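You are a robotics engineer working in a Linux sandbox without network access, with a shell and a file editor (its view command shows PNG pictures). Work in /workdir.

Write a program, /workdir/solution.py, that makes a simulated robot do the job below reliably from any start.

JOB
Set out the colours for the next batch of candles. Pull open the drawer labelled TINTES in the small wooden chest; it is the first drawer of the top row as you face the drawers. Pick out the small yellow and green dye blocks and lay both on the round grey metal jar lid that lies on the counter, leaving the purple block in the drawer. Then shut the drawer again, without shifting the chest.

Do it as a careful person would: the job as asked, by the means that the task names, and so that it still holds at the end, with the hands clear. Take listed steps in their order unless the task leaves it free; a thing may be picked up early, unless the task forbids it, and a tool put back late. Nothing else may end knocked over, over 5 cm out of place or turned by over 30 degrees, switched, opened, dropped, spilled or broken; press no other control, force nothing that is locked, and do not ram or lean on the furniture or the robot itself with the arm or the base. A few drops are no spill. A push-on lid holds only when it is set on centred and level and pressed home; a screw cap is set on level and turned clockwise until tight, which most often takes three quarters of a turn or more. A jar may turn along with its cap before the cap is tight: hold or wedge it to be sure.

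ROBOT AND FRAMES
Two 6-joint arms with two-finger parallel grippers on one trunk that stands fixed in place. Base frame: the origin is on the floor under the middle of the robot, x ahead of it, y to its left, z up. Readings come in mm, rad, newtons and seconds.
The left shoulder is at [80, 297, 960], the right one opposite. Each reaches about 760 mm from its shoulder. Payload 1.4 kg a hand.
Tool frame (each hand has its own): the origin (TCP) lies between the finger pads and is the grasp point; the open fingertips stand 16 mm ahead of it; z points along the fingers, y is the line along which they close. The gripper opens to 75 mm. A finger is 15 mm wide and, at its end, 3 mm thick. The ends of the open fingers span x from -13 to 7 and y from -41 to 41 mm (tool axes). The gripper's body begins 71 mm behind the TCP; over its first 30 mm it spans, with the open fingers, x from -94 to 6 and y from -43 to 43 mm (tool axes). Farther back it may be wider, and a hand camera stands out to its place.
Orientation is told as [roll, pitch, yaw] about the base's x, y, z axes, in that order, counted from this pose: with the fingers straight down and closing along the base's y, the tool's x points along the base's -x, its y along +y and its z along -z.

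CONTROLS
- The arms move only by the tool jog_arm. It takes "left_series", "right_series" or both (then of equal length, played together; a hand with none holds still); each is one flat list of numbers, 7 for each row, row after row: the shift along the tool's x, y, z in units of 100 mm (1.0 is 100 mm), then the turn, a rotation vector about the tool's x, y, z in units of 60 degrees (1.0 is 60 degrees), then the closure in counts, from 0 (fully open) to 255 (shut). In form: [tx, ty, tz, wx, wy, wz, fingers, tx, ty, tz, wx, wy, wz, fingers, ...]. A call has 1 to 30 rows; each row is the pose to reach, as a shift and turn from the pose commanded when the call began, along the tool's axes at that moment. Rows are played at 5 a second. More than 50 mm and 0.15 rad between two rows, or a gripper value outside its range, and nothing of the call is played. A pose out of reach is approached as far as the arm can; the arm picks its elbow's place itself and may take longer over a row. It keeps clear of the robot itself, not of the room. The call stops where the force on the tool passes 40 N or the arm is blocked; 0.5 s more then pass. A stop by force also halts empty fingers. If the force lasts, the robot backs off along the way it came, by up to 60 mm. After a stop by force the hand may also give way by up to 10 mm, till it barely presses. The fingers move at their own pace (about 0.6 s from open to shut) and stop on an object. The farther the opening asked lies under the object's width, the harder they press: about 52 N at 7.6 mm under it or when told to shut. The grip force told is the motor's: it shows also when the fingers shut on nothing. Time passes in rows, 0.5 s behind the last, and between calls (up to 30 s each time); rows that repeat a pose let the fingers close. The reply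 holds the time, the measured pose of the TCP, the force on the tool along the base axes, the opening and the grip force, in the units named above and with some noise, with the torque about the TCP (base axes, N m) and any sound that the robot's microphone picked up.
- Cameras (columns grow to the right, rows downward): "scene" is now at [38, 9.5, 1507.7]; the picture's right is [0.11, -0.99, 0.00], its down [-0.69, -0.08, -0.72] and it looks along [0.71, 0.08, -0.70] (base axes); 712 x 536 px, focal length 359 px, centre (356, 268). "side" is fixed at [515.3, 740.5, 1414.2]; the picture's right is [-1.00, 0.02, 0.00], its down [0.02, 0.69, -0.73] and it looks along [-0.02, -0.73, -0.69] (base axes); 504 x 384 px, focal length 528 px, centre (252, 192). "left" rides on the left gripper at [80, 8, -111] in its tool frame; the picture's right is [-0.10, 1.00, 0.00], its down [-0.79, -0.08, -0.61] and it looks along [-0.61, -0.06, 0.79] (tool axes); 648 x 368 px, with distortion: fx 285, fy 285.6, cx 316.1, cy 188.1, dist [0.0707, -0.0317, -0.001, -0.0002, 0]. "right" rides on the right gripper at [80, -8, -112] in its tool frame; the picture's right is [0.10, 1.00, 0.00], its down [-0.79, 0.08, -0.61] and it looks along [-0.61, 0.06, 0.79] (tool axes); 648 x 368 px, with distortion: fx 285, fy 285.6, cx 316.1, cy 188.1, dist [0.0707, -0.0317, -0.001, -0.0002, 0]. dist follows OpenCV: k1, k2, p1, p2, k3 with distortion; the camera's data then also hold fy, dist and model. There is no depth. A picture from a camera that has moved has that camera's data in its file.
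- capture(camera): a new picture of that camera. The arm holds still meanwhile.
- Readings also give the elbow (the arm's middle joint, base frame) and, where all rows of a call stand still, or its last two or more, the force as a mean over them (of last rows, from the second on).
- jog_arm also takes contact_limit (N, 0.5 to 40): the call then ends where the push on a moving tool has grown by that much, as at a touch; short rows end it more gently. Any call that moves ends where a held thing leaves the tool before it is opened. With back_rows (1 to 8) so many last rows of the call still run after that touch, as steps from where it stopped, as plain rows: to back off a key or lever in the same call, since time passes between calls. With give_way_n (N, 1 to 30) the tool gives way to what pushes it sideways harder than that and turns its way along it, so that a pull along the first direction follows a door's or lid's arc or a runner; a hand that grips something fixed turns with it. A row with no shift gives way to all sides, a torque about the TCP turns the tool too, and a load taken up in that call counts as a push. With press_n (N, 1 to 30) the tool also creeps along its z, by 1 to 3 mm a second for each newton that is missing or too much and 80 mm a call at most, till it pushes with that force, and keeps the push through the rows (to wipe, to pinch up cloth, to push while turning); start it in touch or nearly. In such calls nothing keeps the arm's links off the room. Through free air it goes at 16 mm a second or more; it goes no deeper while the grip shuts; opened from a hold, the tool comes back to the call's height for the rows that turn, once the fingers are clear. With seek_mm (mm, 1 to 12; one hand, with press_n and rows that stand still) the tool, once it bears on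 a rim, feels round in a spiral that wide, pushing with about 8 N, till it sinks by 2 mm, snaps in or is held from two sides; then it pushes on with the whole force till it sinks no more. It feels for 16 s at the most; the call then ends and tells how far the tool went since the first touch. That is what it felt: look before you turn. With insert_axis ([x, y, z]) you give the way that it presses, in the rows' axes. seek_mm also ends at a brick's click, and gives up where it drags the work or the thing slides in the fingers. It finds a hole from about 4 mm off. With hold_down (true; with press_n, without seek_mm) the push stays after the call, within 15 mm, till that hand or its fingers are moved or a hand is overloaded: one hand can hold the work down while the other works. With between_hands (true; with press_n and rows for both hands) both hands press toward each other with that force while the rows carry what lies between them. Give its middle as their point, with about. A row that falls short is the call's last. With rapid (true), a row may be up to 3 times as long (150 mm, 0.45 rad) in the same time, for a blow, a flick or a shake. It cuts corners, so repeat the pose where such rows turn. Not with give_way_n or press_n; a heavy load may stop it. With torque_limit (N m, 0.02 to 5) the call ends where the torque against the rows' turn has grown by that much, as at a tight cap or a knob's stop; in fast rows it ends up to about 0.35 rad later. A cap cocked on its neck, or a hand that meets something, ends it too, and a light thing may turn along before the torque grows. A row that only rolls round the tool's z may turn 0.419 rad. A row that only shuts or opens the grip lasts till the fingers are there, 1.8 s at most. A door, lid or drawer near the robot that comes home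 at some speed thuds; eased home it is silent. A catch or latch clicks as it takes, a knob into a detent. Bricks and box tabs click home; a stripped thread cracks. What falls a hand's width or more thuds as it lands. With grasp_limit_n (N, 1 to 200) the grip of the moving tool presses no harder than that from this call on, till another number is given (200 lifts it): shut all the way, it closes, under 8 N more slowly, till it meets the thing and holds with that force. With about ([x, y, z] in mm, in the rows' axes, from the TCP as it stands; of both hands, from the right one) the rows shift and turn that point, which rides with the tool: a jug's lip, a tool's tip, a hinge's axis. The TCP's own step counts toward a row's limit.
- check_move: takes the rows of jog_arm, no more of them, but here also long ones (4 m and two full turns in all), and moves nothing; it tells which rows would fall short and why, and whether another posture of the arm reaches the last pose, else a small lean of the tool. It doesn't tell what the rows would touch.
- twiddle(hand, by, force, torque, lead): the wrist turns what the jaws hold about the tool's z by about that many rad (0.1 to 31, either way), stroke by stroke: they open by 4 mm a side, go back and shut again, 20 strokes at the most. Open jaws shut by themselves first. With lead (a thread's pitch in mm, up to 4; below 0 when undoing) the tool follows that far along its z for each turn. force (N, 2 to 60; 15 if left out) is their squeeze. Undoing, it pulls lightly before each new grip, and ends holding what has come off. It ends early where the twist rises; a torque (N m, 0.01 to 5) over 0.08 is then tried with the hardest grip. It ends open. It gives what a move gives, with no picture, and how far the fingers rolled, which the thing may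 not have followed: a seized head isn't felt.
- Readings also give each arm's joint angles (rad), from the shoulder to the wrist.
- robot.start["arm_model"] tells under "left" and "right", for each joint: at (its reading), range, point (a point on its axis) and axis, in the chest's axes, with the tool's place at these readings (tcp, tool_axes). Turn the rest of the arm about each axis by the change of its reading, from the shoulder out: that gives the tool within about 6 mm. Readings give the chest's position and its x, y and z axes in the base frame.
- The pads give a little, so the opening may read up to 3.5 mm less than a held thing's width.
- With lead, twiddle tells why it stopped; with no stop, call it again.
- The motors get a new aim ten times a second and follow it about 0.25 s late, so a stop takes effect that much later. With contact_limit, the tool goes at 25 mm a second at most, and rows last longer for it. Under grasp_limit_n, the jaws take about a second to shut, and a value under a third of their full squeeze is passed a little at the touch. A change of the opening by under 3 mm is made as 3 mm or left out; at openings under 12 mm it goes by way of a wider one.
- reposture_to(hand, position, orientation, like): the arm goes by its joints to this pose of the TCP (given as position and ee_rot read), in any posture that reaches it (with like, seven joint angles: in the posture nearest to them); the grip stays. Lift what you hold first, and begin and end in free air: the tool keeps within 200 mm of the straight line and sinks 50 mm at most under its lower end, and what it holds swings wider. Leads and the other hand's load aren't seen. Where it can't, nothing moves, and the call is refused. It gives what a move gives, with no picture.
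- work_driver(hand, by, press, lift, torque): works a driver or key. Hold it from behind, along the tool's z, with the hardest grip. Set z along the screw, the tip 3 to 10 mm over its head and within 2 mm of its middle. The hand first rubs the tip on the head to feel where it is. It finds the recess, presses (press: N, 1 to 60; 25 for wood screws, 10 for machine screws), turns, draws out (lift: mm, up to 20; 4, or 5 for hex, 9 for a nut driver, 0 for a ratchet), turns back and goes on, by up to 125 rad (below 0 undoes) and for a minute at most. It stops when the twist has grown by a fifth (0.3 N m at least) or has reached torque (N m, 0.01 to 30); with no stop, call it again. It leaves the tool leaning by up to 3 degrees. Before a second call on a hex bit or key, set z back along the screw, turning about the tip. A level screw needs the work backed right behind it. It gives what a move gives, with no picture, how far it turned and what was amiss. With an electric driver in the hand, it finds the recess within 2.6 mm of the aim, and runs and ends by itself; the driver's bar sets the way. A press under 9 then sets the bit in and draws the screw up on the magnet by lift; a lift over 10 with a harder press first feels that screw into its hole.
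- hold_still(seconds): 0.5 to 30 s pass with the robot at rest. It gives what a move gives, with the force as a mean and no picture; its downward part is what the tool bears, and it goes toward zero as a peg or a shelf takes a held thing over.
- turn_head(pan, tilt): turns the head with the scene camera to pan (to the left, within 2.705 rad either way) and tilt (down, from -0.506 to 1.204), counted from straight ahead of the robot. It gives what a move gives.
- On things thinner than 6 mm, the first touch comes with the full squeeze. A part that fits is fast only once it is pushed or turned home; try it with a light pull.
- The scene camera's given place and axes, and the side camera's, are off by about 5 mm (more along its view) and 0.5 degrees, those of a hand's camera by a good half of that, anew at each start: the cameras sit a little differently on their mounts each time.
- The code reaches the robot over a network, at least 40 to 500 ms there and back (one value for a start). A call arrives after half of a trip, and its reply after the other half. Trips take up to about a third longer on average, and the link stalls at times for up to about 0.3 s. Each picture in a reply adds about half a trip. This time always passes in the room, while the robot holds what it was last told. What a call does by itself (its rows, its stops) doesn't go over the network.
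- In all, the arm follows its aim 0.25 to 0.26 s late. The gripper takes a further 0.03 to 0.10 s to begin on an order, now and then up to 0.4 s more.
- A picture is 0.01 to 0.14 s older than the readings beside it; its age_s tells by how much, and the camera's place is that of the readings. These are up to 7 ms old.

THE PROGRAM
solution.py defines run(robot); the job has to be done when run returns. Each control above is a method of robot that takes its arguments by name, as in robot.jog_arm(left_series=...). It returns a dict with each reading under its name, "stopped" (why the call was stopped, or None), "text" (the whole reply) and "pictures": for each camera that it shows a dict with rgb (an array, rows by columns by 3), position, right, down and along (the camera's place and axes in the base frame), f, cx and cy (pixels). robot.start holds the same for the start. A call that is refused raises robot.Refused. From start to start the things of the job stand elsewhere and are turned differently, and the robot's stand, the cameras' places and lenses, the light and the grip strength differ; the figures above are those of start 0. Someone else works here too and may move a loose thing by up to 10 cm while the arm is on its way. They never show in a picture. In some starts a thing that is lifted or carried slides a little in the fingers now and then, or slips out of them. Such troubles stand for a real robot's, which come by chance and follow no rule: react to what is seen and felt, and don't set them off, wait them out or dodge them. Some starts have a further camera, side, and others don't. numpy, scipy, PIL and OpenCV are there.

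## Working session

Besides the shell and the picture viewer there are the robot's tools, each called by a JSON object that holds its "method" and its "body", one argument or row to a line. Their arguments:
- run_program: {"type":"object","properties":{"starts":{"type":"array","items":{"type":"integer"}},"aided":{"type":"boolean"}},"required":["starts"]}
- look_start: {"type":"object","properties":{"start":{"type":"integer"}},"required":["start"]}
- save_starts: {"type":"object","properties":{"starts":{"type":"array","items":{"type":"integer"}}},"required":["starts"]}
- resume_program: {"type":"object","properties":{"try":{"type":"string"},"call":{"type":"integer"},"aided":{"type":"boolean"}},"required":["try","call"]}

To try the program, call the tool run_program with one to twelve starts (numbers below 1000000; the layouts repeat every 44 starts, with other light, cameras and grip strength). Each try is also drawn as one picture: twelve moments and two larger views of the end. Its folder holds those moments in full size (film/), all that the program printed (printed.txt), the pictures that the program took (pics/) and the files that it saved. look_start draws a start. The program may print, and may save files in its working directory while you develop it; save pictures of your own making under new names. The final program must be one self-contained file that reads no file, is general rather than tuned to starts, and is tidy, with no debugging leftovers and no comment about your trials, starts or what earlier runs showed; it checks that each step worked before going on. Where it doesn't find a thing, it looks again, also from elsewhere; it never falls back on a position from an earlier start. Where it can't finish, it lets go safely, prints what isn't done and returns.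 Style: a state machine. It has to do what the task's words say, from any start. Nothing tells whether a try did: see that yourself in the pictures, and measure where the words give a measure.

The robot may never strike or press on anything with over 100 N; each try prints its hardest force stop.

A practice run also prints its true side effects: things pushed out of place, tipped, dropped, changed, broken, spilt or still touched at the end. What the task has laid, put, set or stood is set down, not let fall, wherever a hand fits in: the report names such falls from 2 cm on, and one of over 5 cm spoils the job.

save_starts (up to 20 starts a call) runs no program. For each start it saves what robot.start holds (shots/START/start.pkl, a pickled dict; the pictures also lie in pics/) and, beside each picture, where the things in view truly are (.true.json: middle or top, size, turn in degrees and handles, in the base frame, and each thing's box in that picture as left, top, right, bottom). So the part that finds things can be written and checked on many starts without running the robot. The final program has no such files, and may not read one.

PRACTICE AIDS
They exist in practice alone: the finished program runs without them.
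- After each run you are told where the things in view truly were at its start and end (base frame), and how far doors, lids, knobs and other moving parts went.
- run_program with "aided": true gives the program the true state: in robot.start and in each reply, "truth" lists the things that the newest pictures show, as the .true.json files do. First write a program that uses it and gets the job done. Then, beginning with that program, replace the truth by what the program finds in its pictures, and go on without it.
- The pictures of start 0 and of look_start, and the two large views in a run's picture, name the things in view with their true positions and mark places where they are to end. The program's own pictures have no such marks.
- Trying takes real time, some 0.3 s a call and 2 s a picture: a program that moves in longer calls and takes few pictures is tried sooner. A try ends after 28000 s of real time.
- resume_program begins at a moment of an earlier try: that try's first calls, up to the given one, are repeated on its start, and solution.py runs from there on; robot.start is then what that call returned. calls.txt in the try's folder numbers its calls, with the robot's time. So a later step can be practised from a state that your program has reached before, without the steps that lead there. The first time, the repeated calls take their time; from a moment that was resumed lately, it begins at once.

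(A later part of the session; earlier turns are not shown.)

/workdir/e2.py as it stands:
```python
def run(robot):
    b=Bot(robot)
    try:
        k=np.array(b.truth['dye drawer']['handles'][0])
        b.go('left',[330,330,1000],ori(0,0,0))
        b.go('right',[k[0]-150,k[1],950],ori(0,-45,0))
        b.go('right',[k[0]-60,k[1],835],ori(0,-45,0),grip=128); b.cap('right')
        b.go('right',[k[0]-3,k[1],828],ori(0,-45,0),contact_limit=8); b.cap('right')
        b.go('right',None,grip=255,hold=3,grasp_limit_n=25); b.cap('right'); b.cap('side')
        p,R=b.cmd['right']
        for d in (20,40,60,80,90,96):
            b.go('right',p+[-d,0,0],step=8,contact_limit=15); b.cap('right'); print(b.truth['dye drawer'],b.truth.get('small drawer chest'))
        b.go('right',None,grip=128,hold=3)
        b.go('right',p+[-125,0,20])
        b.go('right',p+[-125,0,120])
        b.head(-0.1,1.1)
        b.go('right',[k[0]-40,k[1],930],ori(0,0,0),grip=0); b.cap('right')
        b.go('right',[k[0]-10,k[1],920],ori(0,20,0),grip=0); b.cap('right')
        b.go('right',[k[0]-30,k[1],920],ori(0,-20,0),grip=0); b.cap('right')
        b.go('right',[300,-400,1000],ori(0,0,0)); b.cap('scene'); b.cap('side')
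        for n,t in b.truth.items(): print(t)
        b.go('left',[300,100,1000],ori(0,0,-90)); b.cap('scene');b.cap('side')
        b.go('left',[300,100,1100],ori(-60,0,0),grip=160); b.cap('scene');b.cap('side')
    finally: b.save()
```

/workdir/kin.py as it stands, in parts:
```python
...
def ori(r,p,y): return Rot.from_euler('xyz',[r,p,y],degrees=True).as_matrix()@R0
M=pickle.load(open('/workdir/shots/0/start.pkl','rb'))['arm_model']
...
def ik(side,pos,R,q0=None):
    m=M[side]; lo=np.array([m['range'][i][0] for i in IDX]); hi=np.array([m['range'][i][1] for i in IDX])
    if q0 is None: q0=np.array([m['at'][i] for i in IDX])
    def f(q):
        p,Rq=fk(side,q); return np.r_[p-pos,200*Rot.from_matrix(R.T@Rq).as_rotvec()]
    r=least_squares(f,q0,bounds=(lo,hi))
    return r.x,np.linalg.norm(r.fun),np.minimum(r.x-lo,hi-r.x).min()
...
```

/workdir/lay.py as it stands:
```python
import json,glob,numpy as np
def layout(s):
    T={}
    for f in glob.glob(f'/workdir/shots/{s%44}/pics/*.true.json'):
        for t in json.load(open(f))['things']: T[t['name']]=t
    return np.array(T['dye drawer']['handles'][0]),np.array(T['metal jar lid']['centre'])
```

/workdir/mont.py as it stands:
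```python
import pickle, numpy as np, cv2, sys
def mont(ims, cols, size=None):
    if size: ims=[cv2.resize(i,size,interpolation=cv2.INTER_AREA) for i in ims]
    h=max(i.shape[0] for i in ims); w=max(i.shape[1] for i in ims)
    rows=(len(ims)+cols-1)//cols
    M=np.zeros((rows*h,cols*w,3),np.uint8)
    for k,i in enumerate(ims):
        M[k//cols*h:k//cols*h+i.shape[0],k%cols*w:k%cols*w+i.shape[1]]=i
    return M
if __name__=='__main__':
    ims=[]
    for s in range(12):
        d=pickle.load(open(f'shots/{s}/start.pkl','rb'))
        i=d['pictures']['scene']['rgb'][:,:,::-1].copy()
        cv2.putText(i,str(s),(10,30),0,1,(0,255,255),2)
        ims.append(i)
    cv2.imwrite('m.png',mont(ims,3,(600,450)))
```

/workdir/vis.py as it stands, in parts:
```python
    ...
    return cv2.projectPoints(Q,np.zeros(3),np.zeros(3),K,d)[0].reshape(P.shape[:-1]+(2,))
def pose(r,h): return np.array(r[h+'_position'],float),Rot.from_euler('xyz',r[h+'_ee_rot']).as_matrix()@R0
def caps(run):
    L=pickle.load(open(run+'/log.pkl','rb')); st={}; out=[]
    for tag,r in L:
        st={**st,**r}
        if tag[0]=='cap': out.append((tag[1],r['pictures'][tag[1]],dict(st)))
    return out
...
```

View /workdir/m.png

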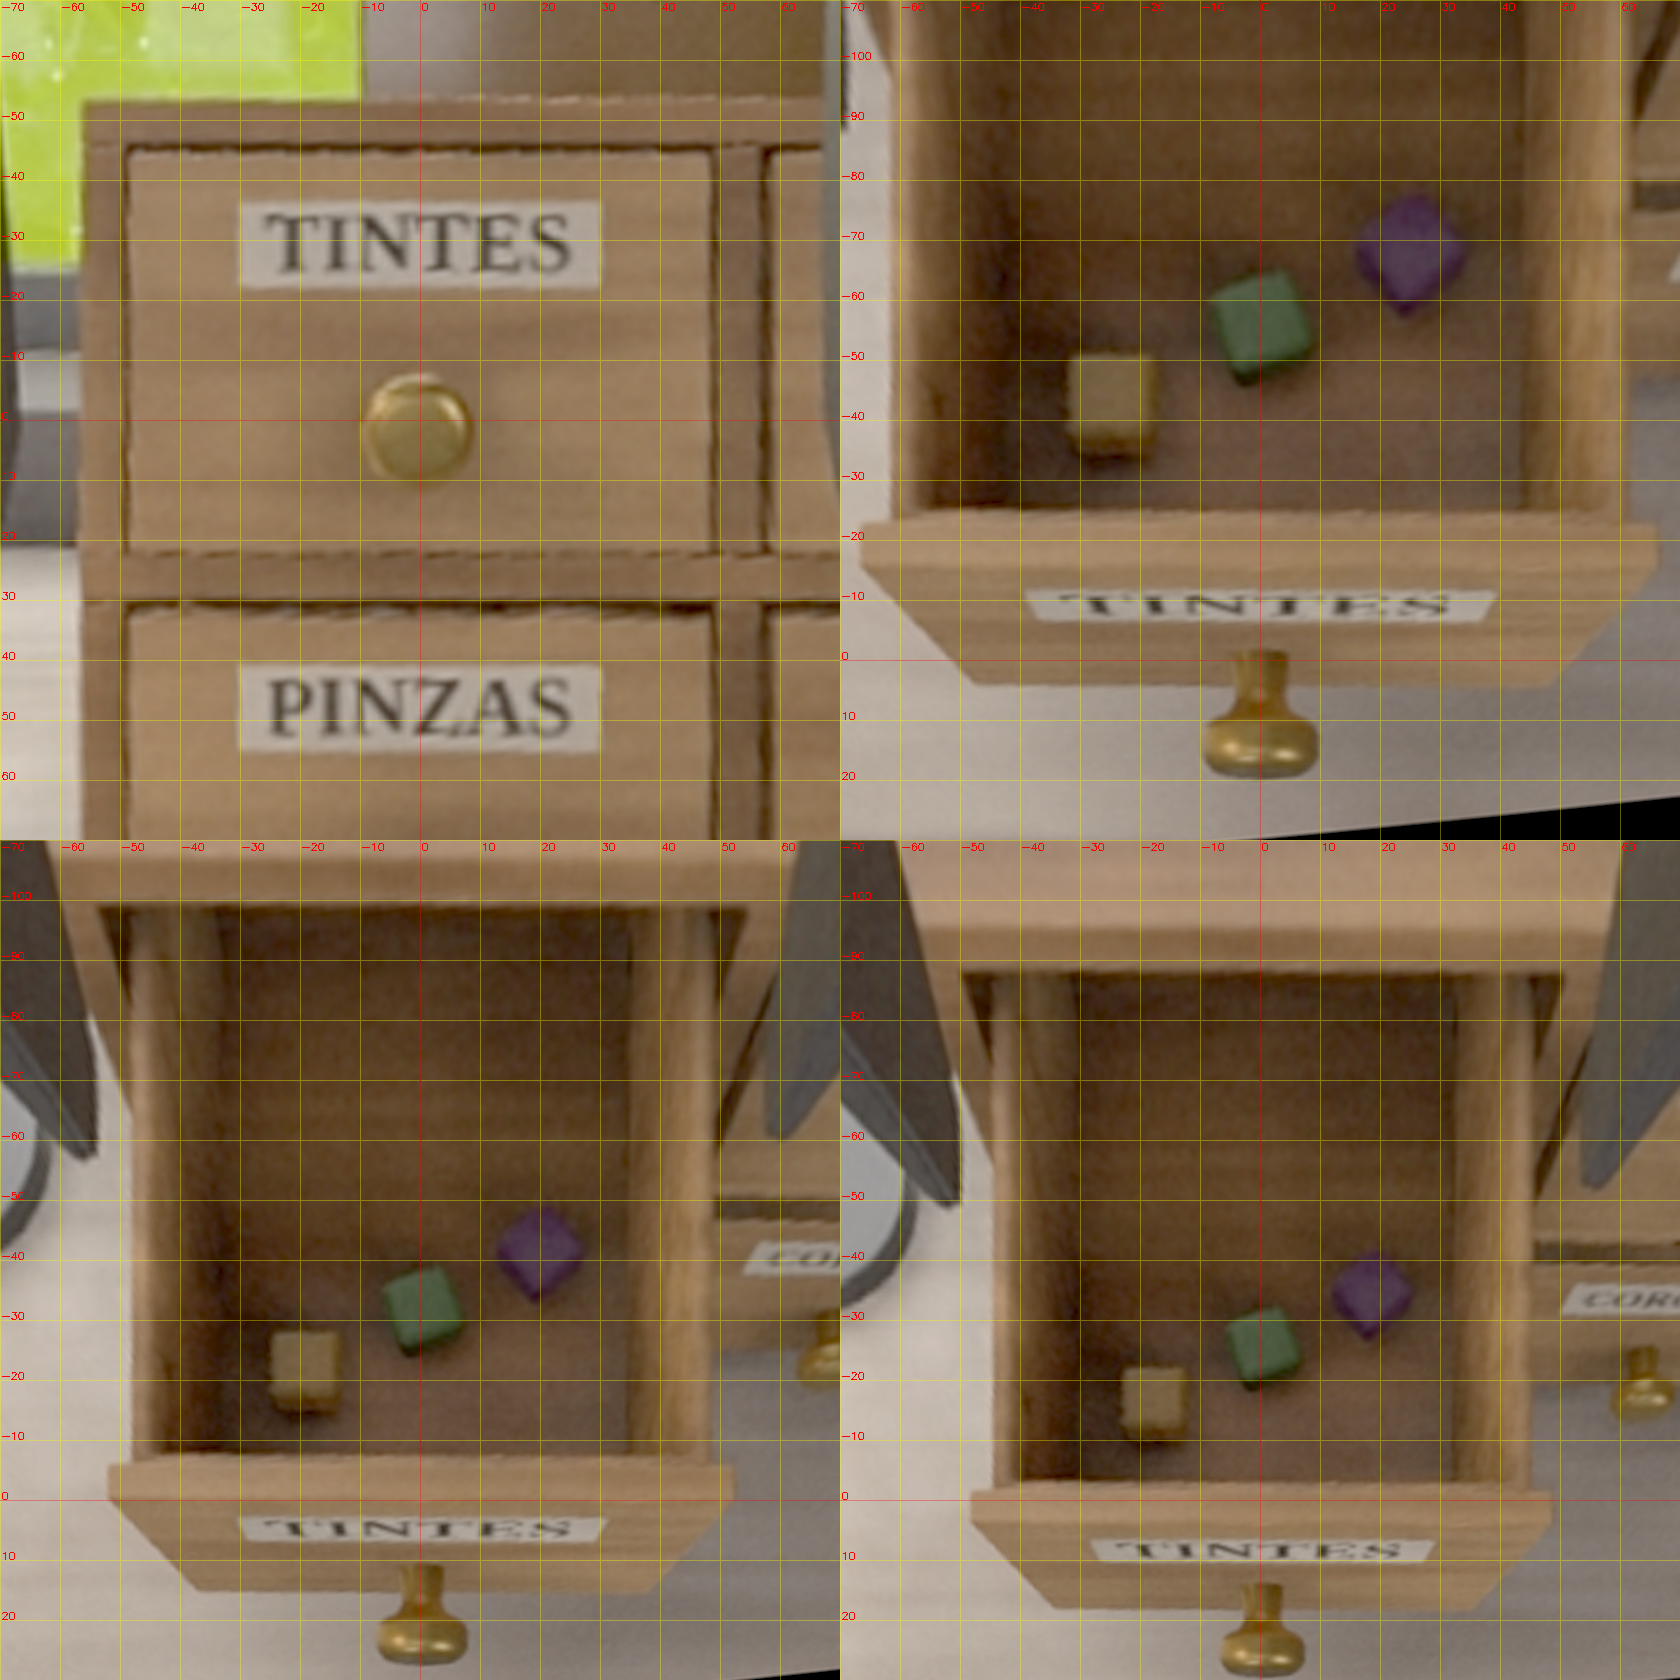

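```bash
cd /workdir; cat > plan0.py <<'E'
import numpy as np, pickle
from scipy.spatial.transform import Rotation as Rot
import kin
from lay import layout
R0=np.diag([-1.,1,-1])
class Kin:
    def __init__(s,m,h=960.):
        P=np.array(m['point'])+[0,0,h]; A=np.array(m['axis']); at=m['at']; s.rng=np.array(m['range'])[[0,1,3,4,5,6]]
        s.base=P[0]; s.sg=A[0][2]
        n=A[1]; r=np.array([n[1],-n[0],0]); pl=lambda p:np.array([(p-s.base)@r,p[2]])
        s.sh=pl(P[1]); u=pl(P[3])-s.sh; f=pl(P[4])-pl(P[3])
        s.l1,s.l2=np.linalg.norm(u),np.linalg.norm(f)
        W=P[5]+A[5]*((P[6]-P[5])@A[5]); s.l3=np.linalg.norm(W-P[4])
        T=np.array(m['tool_axes']); s.w=T@(W-np.array(m['tcp'])-[0,0,h])
        el=lambda v:np.arctan2(v[1],v[0])
        s.o2=at[1]+el(u); s.o3=at[3]-(el(u)-el(f)); s.o4=at[4]-(el(f)-el(pl(W)-pl(P[4])))
    def slack(s,p,R):
        W=p+R@s.w; d=W[...,:2]-s.base[:2]; rad=np.linalg.norm(d,axis=-1); r=np.concatenate([d/rad[...,None],0*rad[...,None]],-1)
        z=R[...,:,2]; zr=(z*r).sum(-1); e3=np.arctan2(z[...,2],zr)
        n=np.stack([-r[...,1],r[...,0],0*rad],-1); q5=np.arccos(np.clip((z*n).sum(-1),-1,1))
        a=rad-s.l3*np.cos(e3)-s.sh[0]; b=W[...,2]-s.l3*np.sin(e3)-s.sh[1]; D=np.hypot(a,b)
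        c=np.clip((D*D-s.l1**2-s.l2**2)/(2*s.l1*s.l2),-1,1); bend=np.arccos(c)
        e1=np.arctan2(b,a)+np.arctan2(s.l2*np.sin(bend),s.l1+s.l2*c); e2=e1-bend
        a5=np.cross(n,z); a5/=np.linalg.norm(a5,axis=-1,keepdims=True)
        q6=np.arctan2((R[...,:,1]*a5).sum(-1),(R[...,:,0]*a5).sum(-1))
        return s.l1+s.l2-D,np.stack([s.o2-e1,s.o3+bend,s.o4+e2-e3,q5,q6],-1)
K={h:Kin(kin.M[h]) for h in('left','right')}
def hand(gap):
    zs=np.array([16,12,8,2,-4,-12,-19,-25,-30,-35,-40,-46,-52,-58,-66,-71,-85,-100.])
    back=np.interp(-zs,[-16,-8,4,12,25,35,40,46,52,71],[-5.6,-12,-21.4,-28.4,-39,-50,-58,-71.5,-89,-94])
    th=np.interp(-zs,[-16,0,13,30,55],[2.5,4.3,6.5,14,24])
    P=[]
    for z,b,t in zip(zs,back,th):
        y=gap/2+t if z>-70 else max(43,gap/2+t)
        for x in np.linspace(6.5,b,6):
            for sg in(-1,1):
                P.append([x,sg*y,z])
                if z>0: P.append([x,sg*gap/2,z])
    return np.array(P)
def sdf(P,lo,hi):
    d=np.maximum(np.array(lo)-P,P-np.array(hi)); return np.linalg.norm(np.maximum(d,0),axis=-1)+np.minimum(d.max(-1),0)
def oris(ys,ps,rs):
    g=np.array([(y,p,r) for y in ys for p in ps for r in rs],float)
    return g,Rot.from_euler('ZXY',g[:,[0,2,1]],degrees=True).as_matrix()@R0
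def best(side,F,s,blk,others,gap=24):
    # F: chest front point at drawer centre y
    c=np.array([F[0]-s+blk[0],F[1]+blk[1],810.])
    g,R=oris([blk[2]+a+b for a in(-90,0,90) for b in(-20,-10,0,10,20)],range(-50,15,5),range(-20,21,5))
    H=hand(gap); Q=np.einsum('nij,pj->npi',R,H)
    tip=R@np.array([1.,0,13]); p=c-tip; p[:,2]=811-Q[:,:,2].min(1)
    Q=Q+p[:,None,:]-[F[0]-s,F[1],0]
    boxes=[([-4,-48.4,800],[1,48.4,872.5]),([1,-48,800],[5,48,860.5]),([0,44,800],[130,48,860.5]),([0,-48,800],[130,-44,860.5]),([s,-272,860],[s+150,58,882])]
    cl=np.min([sdf(Q,*b).min(1) for b in boxes],0)
    for o in others:
        Rb=Rot.from_euler('z',o[2],degrees=True).as_matrix()
        cl=np.minimum(cl,sdf((Q-[o[0],o[1],814])@Rb,[-7,-7,-4],[7,7,4]).min(1)+3)
    sl,q=K[side].slack(p,R)
    ok=(sl>8)&(q[:,2]<1.5)&(np.abs(q[:,4])<1.95)
    mis=np.abs((g[:,0]-blk[2]+45)%90-45)
    sc=np.where(ok,np.minimum(cl,9)-0.1*mis-0.15*np.abs(g[:,2]),-99)
    i=sc.argmax(); return '%5.1f %-16s'%(cl[i],g[i].astype(int).tolist()) if ok[i] else ' '*22
if __name__=='__main__':
    for h in K:
        p=np.array([400,50,850.]); R=kin.ori(10,-20,15); print(kin.ik(h,p,R)[0],K[h].slack(p,R),K[h].l1,K[h].l2,K[h].l3,K[h].w)
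    Y,G,Pu=(40.4,24,0),(52.4,0,20),(64.4,-24,40)
    for s in range(44):
        k,l=layout(s); F=k+[18,0,0]
        print('%2d'%s,k[:2],'L green',best('left',F,96,G,[Y,Pu]),'yel',best('left',F,96,Y,[Pu]),'| R green',best('right',F,96,G,[Y,Pu]),'yel',best('right',F,96,Y,[Pu]))
E
python3 plan0.py
```

```text
[0.70160066 0.6988902  1.39035932 0.99879291 1.95588999 0.98380832] (np.float64(82.98331354975278), array([0.69889147, 1.39035085, 0.99890624, 1.18566334, 0.98373834])) 263.9802512869947 252.30493926120928 74.05147742349713 [-4.40164954e+01  4.11059119e-02 -1.66251756e+02]
[0.76248495 0.70684003 1.39871946 0.64730866 1.5800834  0.46787904] (np.float64(84.29181678977761), array([ 0.70668102,  1.39898854,  0.64683882,  1.58013771, -0.46797056])) 264.0059330047764 252.3205336189112 73.98029179427098 [-4.39797986e+01  2.59325858e-02 -1.66334090e+02]
 0 [527. 111.] L green  10.7 [-80, -25, 0]    yel  10.3 [-90, -5, -5]    | R green   5.7 [90, -30, -10]   yel   3.4 [100, -45, -5]  
 1 [577. -24.] L green   5.6 [10, -25, -10]   yel   0.8 [10, -30, 5]     | R green  10.0 [90, -30, -5]    yel   5.0 [90, -45, 5]    
 2 [470. -73.] L green  10.7 [-80, -25, 0]    yel   6.3 [-90, -10, 0]    | R green   7.6 [-70, -25, 0]    yel   7.0 [90, -35, 5]    
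 3 [545. -73.] L green   4.3 [-70, -30, 0]    yel  -0.8 [-90, -30, 0]    | R green   9.1 [100, -20, -5]   yel   7.0 [90, -35, 5]    
 4 [ 492. -123.] L green  10.0 [-90, -30, 5]    yel  -0.8 [-90, -30, 0]    | R green  10.7 [-80, -25, 0]    yel  10.3 [-90, 0, -5]    
 5 [ 459. -123.] L green  10.7 [-80, -25, 0]    yel   2.0 [-90, -15, 5]    | R green   7.6 [-70, -25, 0]    yel   7.8 [-90, 0, -10]   
 6 [ 358. -123.] L green  10.7 [-80, -25, 0]    yel  10.3 [-90, -5, -5]    | R green   7.6 [-70, -25, 0]    yel   7.0 [90, -35, 5]    
 7 [527.  70.] L green  10.7 [-80, -25, 0]    yel  10.3 [-90, -5, -5]    | R green  10.0 [90, -30, -5]    yel   7.0 [90, -40, 5]    
 8 [ 378. -123.] L green  10.7 [-80, -25, 0]    yel   7.0 [-90, -5, 0]     | R green   7.6 [-70, -25, 0]    yel   7.0 [90, -35, 5]    
 9 [352. -73.] L green  10.7 [-80, -25, 0]    yel  10.3 [-90, -5, -5]    | R green   9.1 [100, -20, -5]   yel   7.0 [90, -35, 5]    
10 [ 394. -123.] L green  10.7 [-80, -25, 0]    yel   7.0 [-90, -5, 0]     | R green   7.6 [-70, -25, 0]    yel   7.0 [90, -35, 5]    
11 [ 559. -123.] L green  -1.1 [-70, -50, -5]   yel  -1.3 [-90, -50, 0]    | R green   7.6 [-70, -25, 0]    yel  10.3 [-90, -5, -5]   
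12 [478. -73.] L green  10.7 [-80, -25, 0]    yel   2.3 [-90, -15, 0]    | R green   7.6 [-70, -25, 0]    yel   7.0 [90, -35, 5]    
13 [527.  80.] L green  10.7 [-80, -25, 0]    yel  10.3 [-90, -5, -5]    | R green  10.0 [90, -30, -5]    yel   5.0 [90, -45, 5]    
14 [493. -73.] L green  10.7 [-80, -25, 0]    yel   2.3 [-90, -15, 0]    | R green   7.6 [-70, -25, 0]    yel   7.0 [90, -35, 5]    
15 [446. -73.] L green  10.7 [-80, -25, 0]    yel   7.0 [-90, -5, 0]     | R green   7.6 [-70, -25, 0]    yel   7.0 [90, -35, 5]    
16 [382. -73.] L green  10.7 [-80, -25, 0]    yel  10.3 [-90, -5, -5]    | R green   9.1 [100, -20, -5]   yel   7.0 [90, -35, 5]    
17 [659. -73.] L green  -0.5 [-70, -45, 20]   yel  -1.7 [0, -50, 0]      | R green   4.6 [0, -35, 0]      yel   4.5 [10, -30, 20]   
18 [489. -73.] L green  10.7 [-80, -25, 0]    yel   2.3 [-90, -15, 0]    | R green   7.6 [-70, -25, 0]    yel   7.0 [90, -35, 5]    
19 [527.  45.] L green  10.7 [-80, -25, 0]    yel   7.0 [-90, 0, 0]      | R green  10.0 [90, -30, -5]    yel   7.0 [90, -35, 5]    
20 [ 406. -123.] L green  10.7 [-80, -25, 0]    yel   6.3 [-90, -10, 0]    | R green   7.6 [-70, -25, 0]    yel   7.0 [90, -35, 5]    
21 [ 527. -180.] L green  -1.1 [-70, -50, -5]   yel  -1.3 [-90, -50, 0]    | R green  10.7 [-80, -25, 0]    yel  10.3 [-90, -5, -5]   
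22 [409. -73.] L green  10.7 [-80, -25, 0]    yel  10.3 [-90, -5, -5]    | R green   7.6 [-70, -25, 0]    yel   7.0 [90, -35, 5]    
23 [303. -73.] L green  10.7 [-80, -25, 0]    yel  10.3 [-90, -5, -5]    | R green   9.1 [100, -20, -5]   yel   7.0 [90, -35, 5]    
24 [527.  41.] L green  10.7 [-80, -25, 0]    yel   7.0 [-90, 0, 0]      | R green  10.0 [90, -30, -5]    yel   7.0 [90, -35, 5]    
25 [ 431. -123.] L green  10.7 [-80, -25, 0]    yel   2.3 [-90, -15, 0]    | R green   7.6 [-70, -25, 0]    yel   7.0 [90, -35, 5]    
26 [527.  52.] L green  10.7 [-80, -25, 0]    yel  10.3 [-90, -5, -5]    | R green  10.0 [90, -30, -5]    yel   7.0 [90, -40, 5]    
27 [570. -73.] L green   3.5 [-80, -35, 5]    yel  -1.1 [0, -30, 0]      | R green   9.1 [100, -20, -5]   yel   7.0 [90, -35, 5]    
28 [527. -58.] L green   7.6 [-70, -25, 0]    yel   2.0 [-90, -15, 5]    | R green   9.1 [100, -20, -5]   yel   7.0 [90, -35, 5]    
29 [602. -23.] L green   4.6 [0, -35, 0]      yel  -1.1 [0, -30, 0]      | R green   5.7 [10, -30, 0]     yel   4.8 [0, -20, 15]    
30 [611. -23.] L green   3.9 [0, -35, -5]     yel  -1.3 [-90, -50, 0]    | R green   5.7 [10, -30, 0]     yel   4.4 [0, -25, 15]    
31 [628. -73.] L green  -2.2 [-70, -50, 0]    yel  -1.7 [0, -50, 0]      | R green   5.7 [10, -30, 0]     yel   4.7 [10, -25, 10]   
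32 [391. -73.] L green  10.7 [-80, -25, 0]    yel  10.3 [-90, -5, -5]    | R green   9.1 [100, -20, -5]   yel   7.0 [90, -35, 5]    
33 [478. -73.] L green  10.7 [-80, -25, 0]    yel   2.3 [-90, -15, 0]    | R green   7.6 [-70, -25, 0]    yel   7.0 [90, -35, 5]    
34 [ 398. -123.] L green  10.7 [-80, -25, 0]    yel   6.3 [-90, -10, 0]    | R green   7.6 [-70, -25, 0]    yel   7.0 [90, -35, 5]    
35 [477.  19.] L green  10.7 [-80, -25, 0]    yel  10.3 [-90, -5, -5]    | R green   9.1 [100, -20, -5]   yel   7.0 [90, -35, 5]    
36 [527. 129.] L green  10.7 [-80, -25, 0]    yel  10.3 [-90, -5, -5]    | R green   1.7 [10, -35, 5]     yel   4.5 [10, -30, 20]   
37 [338. -73.] L green  10.7 [-80, -25, 0]    yel  10.3 [-90, -5, -5]    | R green   9.1 [100, -20, -5]   yel   7.0 [90, -35, 5]    
38 [477.  -2.] L green  10.7 [-80, -25, 0]    yel  10.3 [-90, -5, -5]    | R green   9.1 [100, -20, -5]   yel   7.0 [90, -35, 5]    
39 [489. -73.] L green  10.7 [-80, -25, 0]    yel   2.3 [-90, -15, 0]    | R green   7.6 [-70, -25, 0]    yel   7.0 [90, -35, 5]    
40 [497. -73.] L green  10.7 [-80, -25, 0]    yel   2.0 [-90, -15, 5]    | R green   7.6 [-70, -25, 0]    yel   7.0 [90, -35, 5]    
41 [557. -23.] L green  10.0 [-90, -30, 5]    yel  -0.8 [-90, -30, 0]    | R green   9.1 [100, -20, -5]   yel   7.0 [90, -35, 5]    
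42 [577. -65.] L green   3.9 [0, -35, -5]     yel  -1.1 [0, -30, 0]      | R green   9.1 [100, -20, -5]   yel   7.0 [90, -40, 5]    
43 [597. -73.] L green  -1.1 [-70, -50, -5]   yel  -1.3 [-90, -50, 0]    | R green  10.0 [90, -30, -5]    yel   5.5 [100, -35, -5]  
```

```bash
mkdir -p /workdir/src; cd /workdir; cat > src/a_base.py <<'E'
import cv2
import numpy as np
from scipy.spatial.transform import Rotation

UP = np.array([0.0, 0.0, 1.0])
FINGERS_DOWN = np.diag([-1.0, 1.0, -1.0])


def turn(rotvec):
    return Rotation.from_rotvec(rotvec).as_matrix()


def turn_between(a, b):
    """Rotation vector that takes the axes a to the axes b."""
    return Rotation.from_matrix(b @ a.T).as_rotvec()


def hand_axes(yaw, pitch, roll=0.0):
    """Tool axes for a heading, a lean about the closing line (below 0: forward) and a slope of that line."""
    angles = np.stack(np.broadcast_arrays(yaw, roll, pitch), -1)
    return Rotation.from_euler("ZXY", angles, degrees=True).as_matrix() @ FINGERS_DOWN


def unit(v):
    return v / np.maximum(np.linalg.norm(v, axis=-1, keepdims=True), 1e-9)


class Pose:
    """A frame: its origin p and its axes, the columns of R."""

    def __init__(self, p, R):
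        self.p, self.R = np.array(p, float), np.array(R, float)

    def __matmul__(self, other):
        return Pose(self.p + self.R @ other.p, self.R @ other.R)

    def inverse(self):
        return Pose(-self.R.T @ self.p, self.R.T)

    def outward(self, points):
        return np.asarray(points, float) @ self.R.T + self.p

    def inward(self, points):
        return (np.asarray(points, float) - self.p) @ self.R

    def shifted(self, by):
        return Pose(self.p + by, self.R)

    def nudged(self, d):
        return Pose(self.p + d[:3], turn(d[3:6]) @ self.R)

    def way_to(self, other):
        return np.r_[other.p - self.p, turn_between(self.R, other.R)]


class View:
    """A picture with its lens; pose is the camera's (x right, y down, z along)."""

    def __init__(self, picture):
        self.rgb = np.asarray(picture["rgb"], np.float32)
        u, _, v = np.linalg.svd(np.array([picture["right"], picture["down"], picture["along"]], float).T)
        self.pose = Pose(picture["position"], u @ v)
        self.f = np.array([picture["f"], picture.get("fy", picture["f"])], float)
        self.centre = np.array([picture["cx"], picture["cy"]], float) - 0.5
        self.dist = np.array(picture.get("dist", np.zeros(5)), float)
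        self.free = np.ones(self.rgb.shape[:2], np.float32)

    def distort(self, xy):
        k1, k2, p1, p2, k3 = self.dist[:5]
        x, y = xy[..., 0], xy[..., 1]
        r2 = np.minimum(x * x + y * y, 2.5)
        gain = 1 + r2 * (k1 + r2 * (k2 + r2 * k3))
        return np.stack([x * gain + 2 * p1 * x * y + p2 * (r2 + 2 * x * x),
                         y * gain + p1 * (r2 + 2 * y * y) + 2 * p2 * x * y], -1)

    def project(self, points, pose=None):
        q = (pose or self.pose).inward(points)
        uv = self.distort(q[..., :2] / np.maximum(q[..., 2:], 1.0)) * self.f + self.centre
        return np.where(q[..., 2:] > 15, uv, -1e4)

    def rays(self, uv, pose=None):
        seen = (np.asarray(uv, float) - self.centre) / self.f
        xy = seen
        for _ in range(6):
            xy = xy + seen - self.distort(xy)
        return unit(np.concatenate([xy, np.ones_like(xy[..., :1])], -1)) @ (pose or self.pose).R.T

    def on_level(self, uv, z):
        """Where the rays through these pixels meet the height z."""
        d = self.rays(uv)
        return self.pose.p + d * ((z - self.pose.p[2]) / np.minimum(d[..., 2:], -1e-3))

    def sees(self, uv):
        return sample(self.free, uv) > 0.99


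def sample(image, uv):
    """Bilinear values of an image at any array of pixel places; 0 outside it."""
    flat = np.asarray(uv, np.float32).reshape(-1, 2)
    padded = np.zeros((max(1, -(-len(flat) // 1024)) * 1024, 2), np.float32)
    padded[:len(flat)] = flat
    values = cv2.remap(image, padded.reshape(-1, 1024, 2), None, cv2.INTER_LINEAR)
    return values.reshape((-1,) + image.shape[2:])[:len(flat)].reshape(np.shape(uv)[:-1] + image.shape[2:])


def blur(image, sigma):
    return cv2.GaussianBlur(image, (0, 0), sigma)
E
cat > src/b_chest.py <<'E'


# The chest's own frame: origin on the counter under the middle of its front, x into it, y to the left.
COUNTER_Z = 720.0
CHEST_BOX = ([0, -165, 0], [150, 165, 162])
COLUMN, ROW = 107.33, 77.0
DRAWER_Y, DRAWER_FLOOR, DRAWER_RIM, DRAWER_HALF = COLUMN, 90.0, 140.5, 44.0
KNOB = np.array([-18.0, DRAWER_Y, 108.0])
NOTHING, WOOD, LABEL, BRASS = 0, 1, 2, 3


def chest_parts(opening):
    """Boxes (low corner, high corner, material, whether it rides with the dye drawer)."""
    parts = [(*CHEST_BOX, WOOD, False)]
    for column in (-1, 0, 1):
        for row in (0, 1):
            y, z, rides = column * COLUMN, row * ROW, (column, row) == (1, 1)
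            parts += [([-4, y - 48.4, z + 9.3], [1, y + 48.4, z + 75.5], WOOD, rides),
                      ([-4.1, y - 30, z + 53], [-4, y + 30, z + 67], LABEL, rides),
                      ([-22, y - 9, z + 22], [-13, y + 9, z + 40], BRASS, rides),
                      ([-13, y - 4.5, z + 26.5], [-4, y + 4.5, z + 35.5], BRASS, rides)]
    y, half, rim = DRAWER_Y, DRAWER_HALF, DRAWER_RIM
    parts += [([1, y + half, 86], [130, y + half + 4, rim], WOOD, True),
              ([1, y - half - 4, 86], [130, y - half, rim], WOOD, True),
              ([1, y - half, 86], [5, y + half, rim], WOOD, True),
              ([1, y - half, 86], [130, y + half, DRAWER_FLOOR], WOOD, True)]
    low, high, material, rides = (np.array(column, float) for column in zip(*parts))
    out = rides[:, None] * [opening, 0, 0]
    return low - out, high - out, material.astype(int), rides


def cast(origin, rays, low, high):
    """For each ray: the distance to the first box, that box (-1 if none) and the axis of the face met."""
    inverse = 1 / np.where(np.abs(rays) < 1e-9, 1e-9, rays)[:, None, :]
    a, b = (low - origin) * inverse, (high - origin) * inverse
    entry = np.minimum(a, b)
    near, far = entry.max(-1), np.maximum(a, b).min(-1)
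    near = np.where((near < far) & (near > 0), near, 1e9)
    box, every = near.argmin(1), np.arange(len(rays))
    distance = near[every, box]
    return distance, np.where(distance < 1e9, box, -1), entry[every, box].argmax(-1)


def box_edges(low, high, spacing):
    """Points along the edges of boxes, with their directions and the boxes that they belong to."""
    points, tangents, owners = [], [], []
    for box, (lo, hi) in enumerate(zip(low, high)):
        for axis in range(3):
            count = int((hi[axis] - lo[axis]) / spacing[box])
            if count < 2:
                continue
            j, k = (axis + 1) % 3, (axis + 2) % 3
            for a in (lo[j], hi[j])[:1 + int(hi[j] - lo[j] > 1)]:
                for b in (lo[k], hi[k])[:1 + int(hi[k] - lo[k] > 1)]:
                    edge = np.zeros((count, 3))
                    edge[:, axis] = lo[axis] + (np.arange(count) + 0.5) / count * (hi[axis] - lo[axis])
                    edge[:, j], edge[:, k] = a, b
                    points.append(edge)
                    tangents.append(np.tile(np.eye(3)[axis], (count, 1)))
                    owners.append(np.full(count, box))
    return np.concatenate(points), np.concatenate(tangents), np.concatenate(owners)


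def woodness(rgb):
    """High on the chest's orange wood, low on the counter, the labels and the robot."""
    return np.clip((rgb[..., 0] - rgb[..., 2]) / (rgb[..., 0] + rgb[..., 2] + 10), 0.05, 0.45)


class Outline:
    """The chest's edges that a camera at `pose` (chest frame) sees, and how they move in the picture
    with seven numbers: the camera's shift and turn, and the drawer's opening."""

    def __init__(self, view, pose, opening, side=2.0):
        low, high, material, rides = chest_parts(opening)
        spacing = np.select([material == LABEL, material == BRASS], [3.0, 1e3], 6.0)
        points, tangents, owner = box_edges(low, high, spacing)
        reach = np.linalg.norm(points - pose.p, axis=1)
        uv = view.project(points, pose)
        along = view.project(points + tangents, pose) - uv
        normal = unit(along[:, ::-1] * [1, -1])
        keep = (cast(pose.p, unit(points - pose.p), low, high)[0] > reach - 0.6) & (uv[:, 0] > -1e3)
        keep &= np.linalg.norm(along, axis=1) * reach > 0.25 * view.f[0]
        points, owner, uv, normal = points[keep], owner[keep], uv[keep], normal[keep]
        (d0, b0, f0), (d1, b1, f1) = (cast(pose.p, view.rays(uv + s * side * normal, pose), low, high)
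                                      for s in (-1, 1))
        m0, m1 = (np.where(b < 0, NOTHING, material[b]) for b in (b0, b1))
        sign = (m1 == WOOD).astype(float) - (m0 == WOOD)
        label = material[owner] == LABEL
        crease = (m0 == WOOD) & (m1 == WOOD) & ((f0 != f1) | (np.abs(d0 - d1) > 25))
        keep = ((sign != 0) | crease) & (m0 != BRASS) & (m1 != BRASS) & (label == ((m0 == LABEL) | (m1 == LABEL)))
        self.points, self.uv, self.normal = points[keep], uv[keep], normal[keep]
        self.sign, self.label, self.rides = sign[keep], label[keep], rides[owner[keep]]
        steps = np.diag([0.1, 0.1, 0.1, 1e-3, 1e-3, 1e-3, 0.1])
        self.motion = np.stack([(view.project(self.points - self.rides[:, None] * [d[6], 0, 0], pose.nudged(d))
                                 - self.uv) / d.sum() for d in steps], -1)


def wood_flux(view, uv, inward, sigma):
    """How much the wood begins at these pixels, going along `inward`."""
    wood = blur(woodness(blur(view.rgb, 0.6)), sigma)
    slope = np.dstack(np.gradient(wood)[::-1]) * (view.free[..., None] * 2.5 * sigma)
    return (sample(slope.astype(np.float32), uv) * inward).sum(-1)


def search_outline(view, pose, opening, spread):
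    """Coarse match of the outline to the picture: a random search that narrows round its best draws."""
    random = np.random.default_rng(0)
    line = Outline(view, pose, opening)
    use = np.flatnonzero(line.sign)
    if len(use) < 20:
        return np.zeros(7)
    use = random.permutation(use)[:260]
    uv, motion, inward = line.uv[use], line.motion[use], (line.normal * line.sign[:, None])[use]
    weight = np.linalg.inv(spread)
    mean, cover = np.zeros(7), spread
    for sigma in (6, 5, 4, 3, 2.5, 2, 1.5):
        draws = random.multivariate_normal(mean, cover, 1500)
        score = wood_flux(view, uv + (motion @ draws.T).transpose(2, 0, 1), inward, sigma).sum(1)
        score -= 0.15 * ((draws @ weight) * draws).sum(1)
        best = draws[np.argsort(-score)[:50]]
        mean, cover = best.mean(0), 1.5 * np.cov(best.T) + 1e-4 * spread
    return mean


def edge_offsets(view, uv, normal, reach, rise=None):
    """Offset along the normal and strength of the clearest edge near each pixel.
    Where `rise` is not 0, only an edge whose blue rises with that sign counts."""
    steps = np.arange(-reach - 1, reach + 1.01, 0.5)
    along = normal[:, ::-1] * [1, -1]
    places = uv[:, None] + steps[:, None] * normal[:, None]
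    profile = np.mean([sample(view.rgb, places + s * along[:, None]) for s in (-1.5, -0.5, 0.5, 1.5)], 0)
    slope = (profile[:, 3:] - profile[:, :-3]) / (profile.mean(1, keepdims=True) + 12)
    strength = np.linalg.norm(slope, axis=-1)
    if rise is not None:
        strength = np.where(rise[:, None] != 0, np.maximum(1.5 * rise[:, None] * slope[..., 2], 0), strength)
    middle = (steps[3:] + steps[:-3]) / 2
    inner = strength[:, 1:-1]
    peaks = inner * (inner >= strength[:, :-2]) * (inner >= strength[:, 2:])
    i = (peaks * np.exp(-0.5 * (middle[1:-1] / reach) ** 2)).argmax(1) + 1
    every = np.arange(len(uv))
    a, b, c = (strength[every, i + k] for k in (-1, 0, 1))
    offset = middle[i] + 0.5 * np.clip(0.5 * (c - a) / np.maximum(2 * b - a - c, 1e-6), -1, 1)
    return offset, peaks[every, i - 1] * view.sees(places).all(1)


class Match:
    """The chest's outline fitted to a picture: the camera's pose in the chest's frame, the opening,
    what the picture tells about these seven numbers, and the share of the edges that was found."""

    def __init__(self, view, pose, opening, spread, search=True):
        weight = np.linalg.inv(spread)
        total = search_outline(view, pose, opening, spread) if search else np.zeros(7)
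        for reach, width in ((4, 2.5), (3, 1.5), (2.5, 1.0), (2, 0.8), (2, 0.7)):
            line = Outline(view, pose.nudged(total), opening + total[6])
            offset, strength = edge_offsets(view, line.uv, line.normal, reach, -line.sign * line.label)
            rows = (line.motion * line.normal[..., None]).sum(1)
            trust = np.clip((strength - 0.08) / 0.25, 0, 1) * np.where(line.sign != 0, 1.0, 0.5)
            step = np.zeros(7)
            for _ in range(6):
                w = trust / (1 + ((offset - rows @ step) / width) ** 2) ** 2
                told = (rows.T * w) @ rows
                pull = (rows.T * w) @ offset
                step = np.linalg.solve(told + weight, pull - weight @ total)
            total = total + step
        self.pose, self.opening = pose.nudged(total), opening + total[6]
        self.told, self.pull = told, pull - told @ step
        self.line = line
        self.found = (np.abs(offset - rows @ step) < 1.0) & (strength > 0.12)
        expected = (line.sign != 0) & view.sees(line.uv)
        self.count = int((self.found & expected).sum())
        self.share = self.count / max(expected.sum(), 1)
E
cat > src/c_hand.py <<'E'


# The fingers in the tool's frame: at each z, the x of the back edge and the thickness.
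TIP_Z, FINGER_FRONT = 16.0, 6.5
FINGER_PROFILE = np.array([(16, -5.6, 2.0), (12, -8.8, 2.6), (8, -12, 3.2), (2, -16.7, 4.0), (-4, -21.4, 5.0),
                           (-12, -28.4, 6.5), (-19, -34, 9.2), (-25, -39, 11.8), (-30, -44.5, 14), (-35, -50, 16.2),
                           (-40, -58, 18.3), (-46, -71.5, 20.7), (-52, -89, 23), (-58, -92, 24), (-66, -94, 24)])


def mask_own_hand(view, mount, gap):
    """Marks the pixels that the hand hides from its own camera; mount is the camera's pose on the tool."""
    hidden = np.zeros(view.free.shape, np.uint8)
    z, back, thick = FINGER_PROFILE.T
    for side in (-1, 1):
        rings = np.stack([np.stack(np.broadcast_arrays(x, side * (gap / 2 + y), z), -1)
                          for x in (FINGER_FRONT, back) for y in (0.0, thick)], 1)
        for pair in zip(rings, rings[1:]):
            corners = view.project(np.concatenate(pair), mount).astype(np.int32)
            cv2.fillConvexPoly(hidden, cv2.convexHull(corners), 1)
    body = [(x, y, z) for x in (FINGER_FRONT, -40) for y in (-45, 45) for z in (-63, -100)]
    body += [(FINGER_FRONT, side * (gap / 2 + 24), z) for side in (-1, 1) for z in (-63, -80)]
    cv2.fillConvexPoly(hidden, cv2.convexHull(view.project(body, mount).astype(np.int32)), 1)
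    view.free = 1.0 - cv2.dilate(hidden, np.ones((9, 9), np.uint8)).astype(np.float32)
E
cat > dev.py <<'E'
import glob,pickle,time
for _f in sorted(glob.glob('/workdir/src/[a-y]_*.py')): exec(compile(open(_f).read(),_f,'exec'))
from vis import caps
from mont import mont
np.set_printoptions(precision=2,suppress=True,linewidth=200)
def tool(st,h): return Pose(st[h+'_position'],Rotation.from_euler('xyz',st[h+'_ee_rot']).as_matrix()@FINGERS_DOWN)
def truth(run):
    T={}
    for tag,r in pickle.load(open(run+'/log.pkl','rb')):
        for t in r.get('truth',[]): T.setdefault(t['name'],t)
    return T
def true_chest(run):
    k=np.array(truth(run)['dye drawer']['handles'][0]); return Pose(k-KNOB,np.eye(3))
def draw(view,m=None,sc=1,txt=''):
    im=(255*(view.rgb[:,:,::-1]/255)**0.7).astype(np.uint8).copy()
    im=(im*(0.6+0.4*view.free[...,None])).astype(np.uint8)
    im=cv2.resize(im,None,fx=sc,fy=sc,interpolation=cv2.INTER_CUBIC)
    if m is not None:
        for u,ok,s in zip(m.line.uv,m.found,m.line.sign):
            if abs(u).max()<2000: cv2.circle(im,tuple(((u+.5)*sc-.5).round().astype(int).tolist()),1,((0,255,0) if s else (255,200,0)) if ok else (0,0,255),-1)
    cv2.putText(im,txt,(5,im.shape[0]-8),0,0.5,(0,255,255),1)
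    return im
E
cat > t1.py <<'E'
from dev import *
ims=[]
for run in ['runs/004_start2','runs/005_start2','runs/006_start17']:
    ch=true_chest(run)
    for k,(c,p,st) in enumerate(caps(run)):
        if c not in('left','right'): continue
        v=View(p); mask_own_hand(v,tool(st,c).inverse()@v.pose,st[c+'_finger_gap'])
        s=[t['now'] for t in st['truth'] if t['name']=='dye drawer']; s=s[0] if s else 0
        p0=ch.inverse()@v.pose; t=time.time()
        m=Match(v,p0,s,np.diag([8,8,8,.05,.05,.05,3])**2)
        d=p0.way_to(m.pose); print(run,k,c,d[:3],np.degrees(d[3:]),'open %.1f %.1f'%(s,m.opening),m.count,'%.2f'%m.share,'%.2fs'%(time.time()-t))
        ims.append(draw(v,m,txt='%s %d'%(run,k)))
cv2.imwrite('m.png',mont(ims[:5]+ims[7:9]+ims[14:22],3))
E
python3 t1.py
```

```text
runs/004_start2 1 right [ 2.84  1.08 -6.2 ] [-1.92 -1.3  -1.42] open 0.0 0.7 381 0.96 0.19s
runs/004_start2 2 right [ 1.85  1.68 -5.13] [-1.93 -0.81 -1.49] open 0.0 0.9 316 0.97 0.19s
runs/004_start2 3 right [ 1.49  2.5  -4.47] [-1.92 -0.51 -1.57] open 0.0 0.6 236 0.98 0.22s
runs/004_start2 6 left [ -0.75 -14.26   3.8 ] [-0.07 -4.03 -1.78] open 0.0 0.1 141 0.76 0.21s
runs/004_start2 7 left [  0.29 -15.57   5.36] [-0.33 -4.68 -1.72] open 0.0 0.2 151 0.82 0.21s
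runs/004_start2 8 right [ 1.86  1.92 -4.3 ] [-1.89 -0.48 -1.59] open 0.0 -0.1 229 0.99 0.21s
runs/004_start2 9 left [  0.28 -15.54   5.04] [-0.38 -4.71 -1.71] open 0.0 0.2 145 0.80 0.21s
runs/005_start2 0 right [ 1.65  1.56 -5.34] [-1.95 -0.87 -1.45] open 0.0 0.9 320 0.98 0.22s
runs/005_start2 1 right [ 1.58  2.39 -3.87] [-1.81 -0.23 -1.48] open 0.0 1.7 194 0.94 0.22s
runs/005_start2 2 right [ 1.34  2.56 -3.69] [-1.78 -0.17 -1.42] open 0.4 1.1 179 0.93 0.22s
runs/005_start2 4 right [ 2.68  0.78 -4.25] [-1.82 -0.28 -1.68] open 10.7 11.8 190 0.91 0.21s
runs/005_start2 5 right [ 2.86  0.69 -5.11] [-1.88 -0.58 -1.78] open 30.3 30.5 232 0.97 0.22s
runs/005_start2 6 right [ 3.31  0.27 -5.1 ] [-1.89 -0.67 -1.75] open 50.0 50.0 275 0.98 0.22s
runs/005_start2 7 right [ 3.56  0.02 -5.28] [-1.89 -0.85 -1.73] open 70.1 70.1 295 0.95 0.21s
runs/005_start2 8 right [ 3.81 -0.09 -5.5 ] [-1.91 -0.93 -1.71] open 80.1 80.1 300 0.98 0.20s
runs/005_start2 9 right [ 4.12 -0.01 -5.77] [-1.92 -0.99 -1.71] open 85.3 85.2 306 0.98 0.21s
runs/005_start2 10 right [ 0.14  6.58 -4.45] [-3.25 -0.64 -0.55] open 85.4 85.6 337 0.97 0.22s
runs/005_start2 11 right [ 0.51  7.11 -4.42] [-3.21 -0.67 -0.5 ] open 85.4 85.6 315 0.96 0.23s
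runs/005_start2 12 right [ 2.03  2.35 -5.07] [-2.18 -0.55 -1.65] open 85.4 85.8 287 0.96 0.22s
runs/006_start17 0 left [ 0.03  5.86 -6.  ] [4.02 7.22 1.59] open 0.0 0.3 383 0.97 0.22s
runs/006_start17 1 right [-0.48 -0.91 -1.52] [ 0.91 -0.   -4.6 ] open 0.0 0.0 70 0.91 0.21s
runs/006_start17 2 left [-0.06  6.05 -5.93] [4.03 7.23 1.58] open 0.0 0.2 387 0.98 0.22s
runs/006_start17 3 right [ 1.7  -0.05 -1.97] [ 0.73  0.11 -4.74] open 0.0 0.0 71 0.91 0.22s
runs/006_start17 4 right [ 0.33 -0.96 -1.2 ] [ 0.9   0.09 -4.7 ] open 0.0 0.0 67 0.88 0.22s
runs/006_start17 5 right [ 0.86  0.35 -0.61] [ 0.85  0.13 -4.79] open 0.0 0.0 60 0.86 0.21s
runs/006_start17 6 right [ 0.17 -2.7  -0.36] [ 1.01  0.15 -4.39] open 0.0 0.0 33 1.00 0.22s
runs/006_start17 7 left [-0.19  5.73 -5.91] [4.01 7.28 1.63] open 0.0 0.2 388 0.97 0.22s
runs/006_start17 8 left [-0.05  5.69 -6.02] [4.01 7.25 1.6 ] open 0.0 0.3 388 0.97 0.22s
runs/006_start17 9 left [ 0.06  5.68 -5.93] [4.03 7.27 1.62] open 0.0 0.3 385 0.96 0.23s
```

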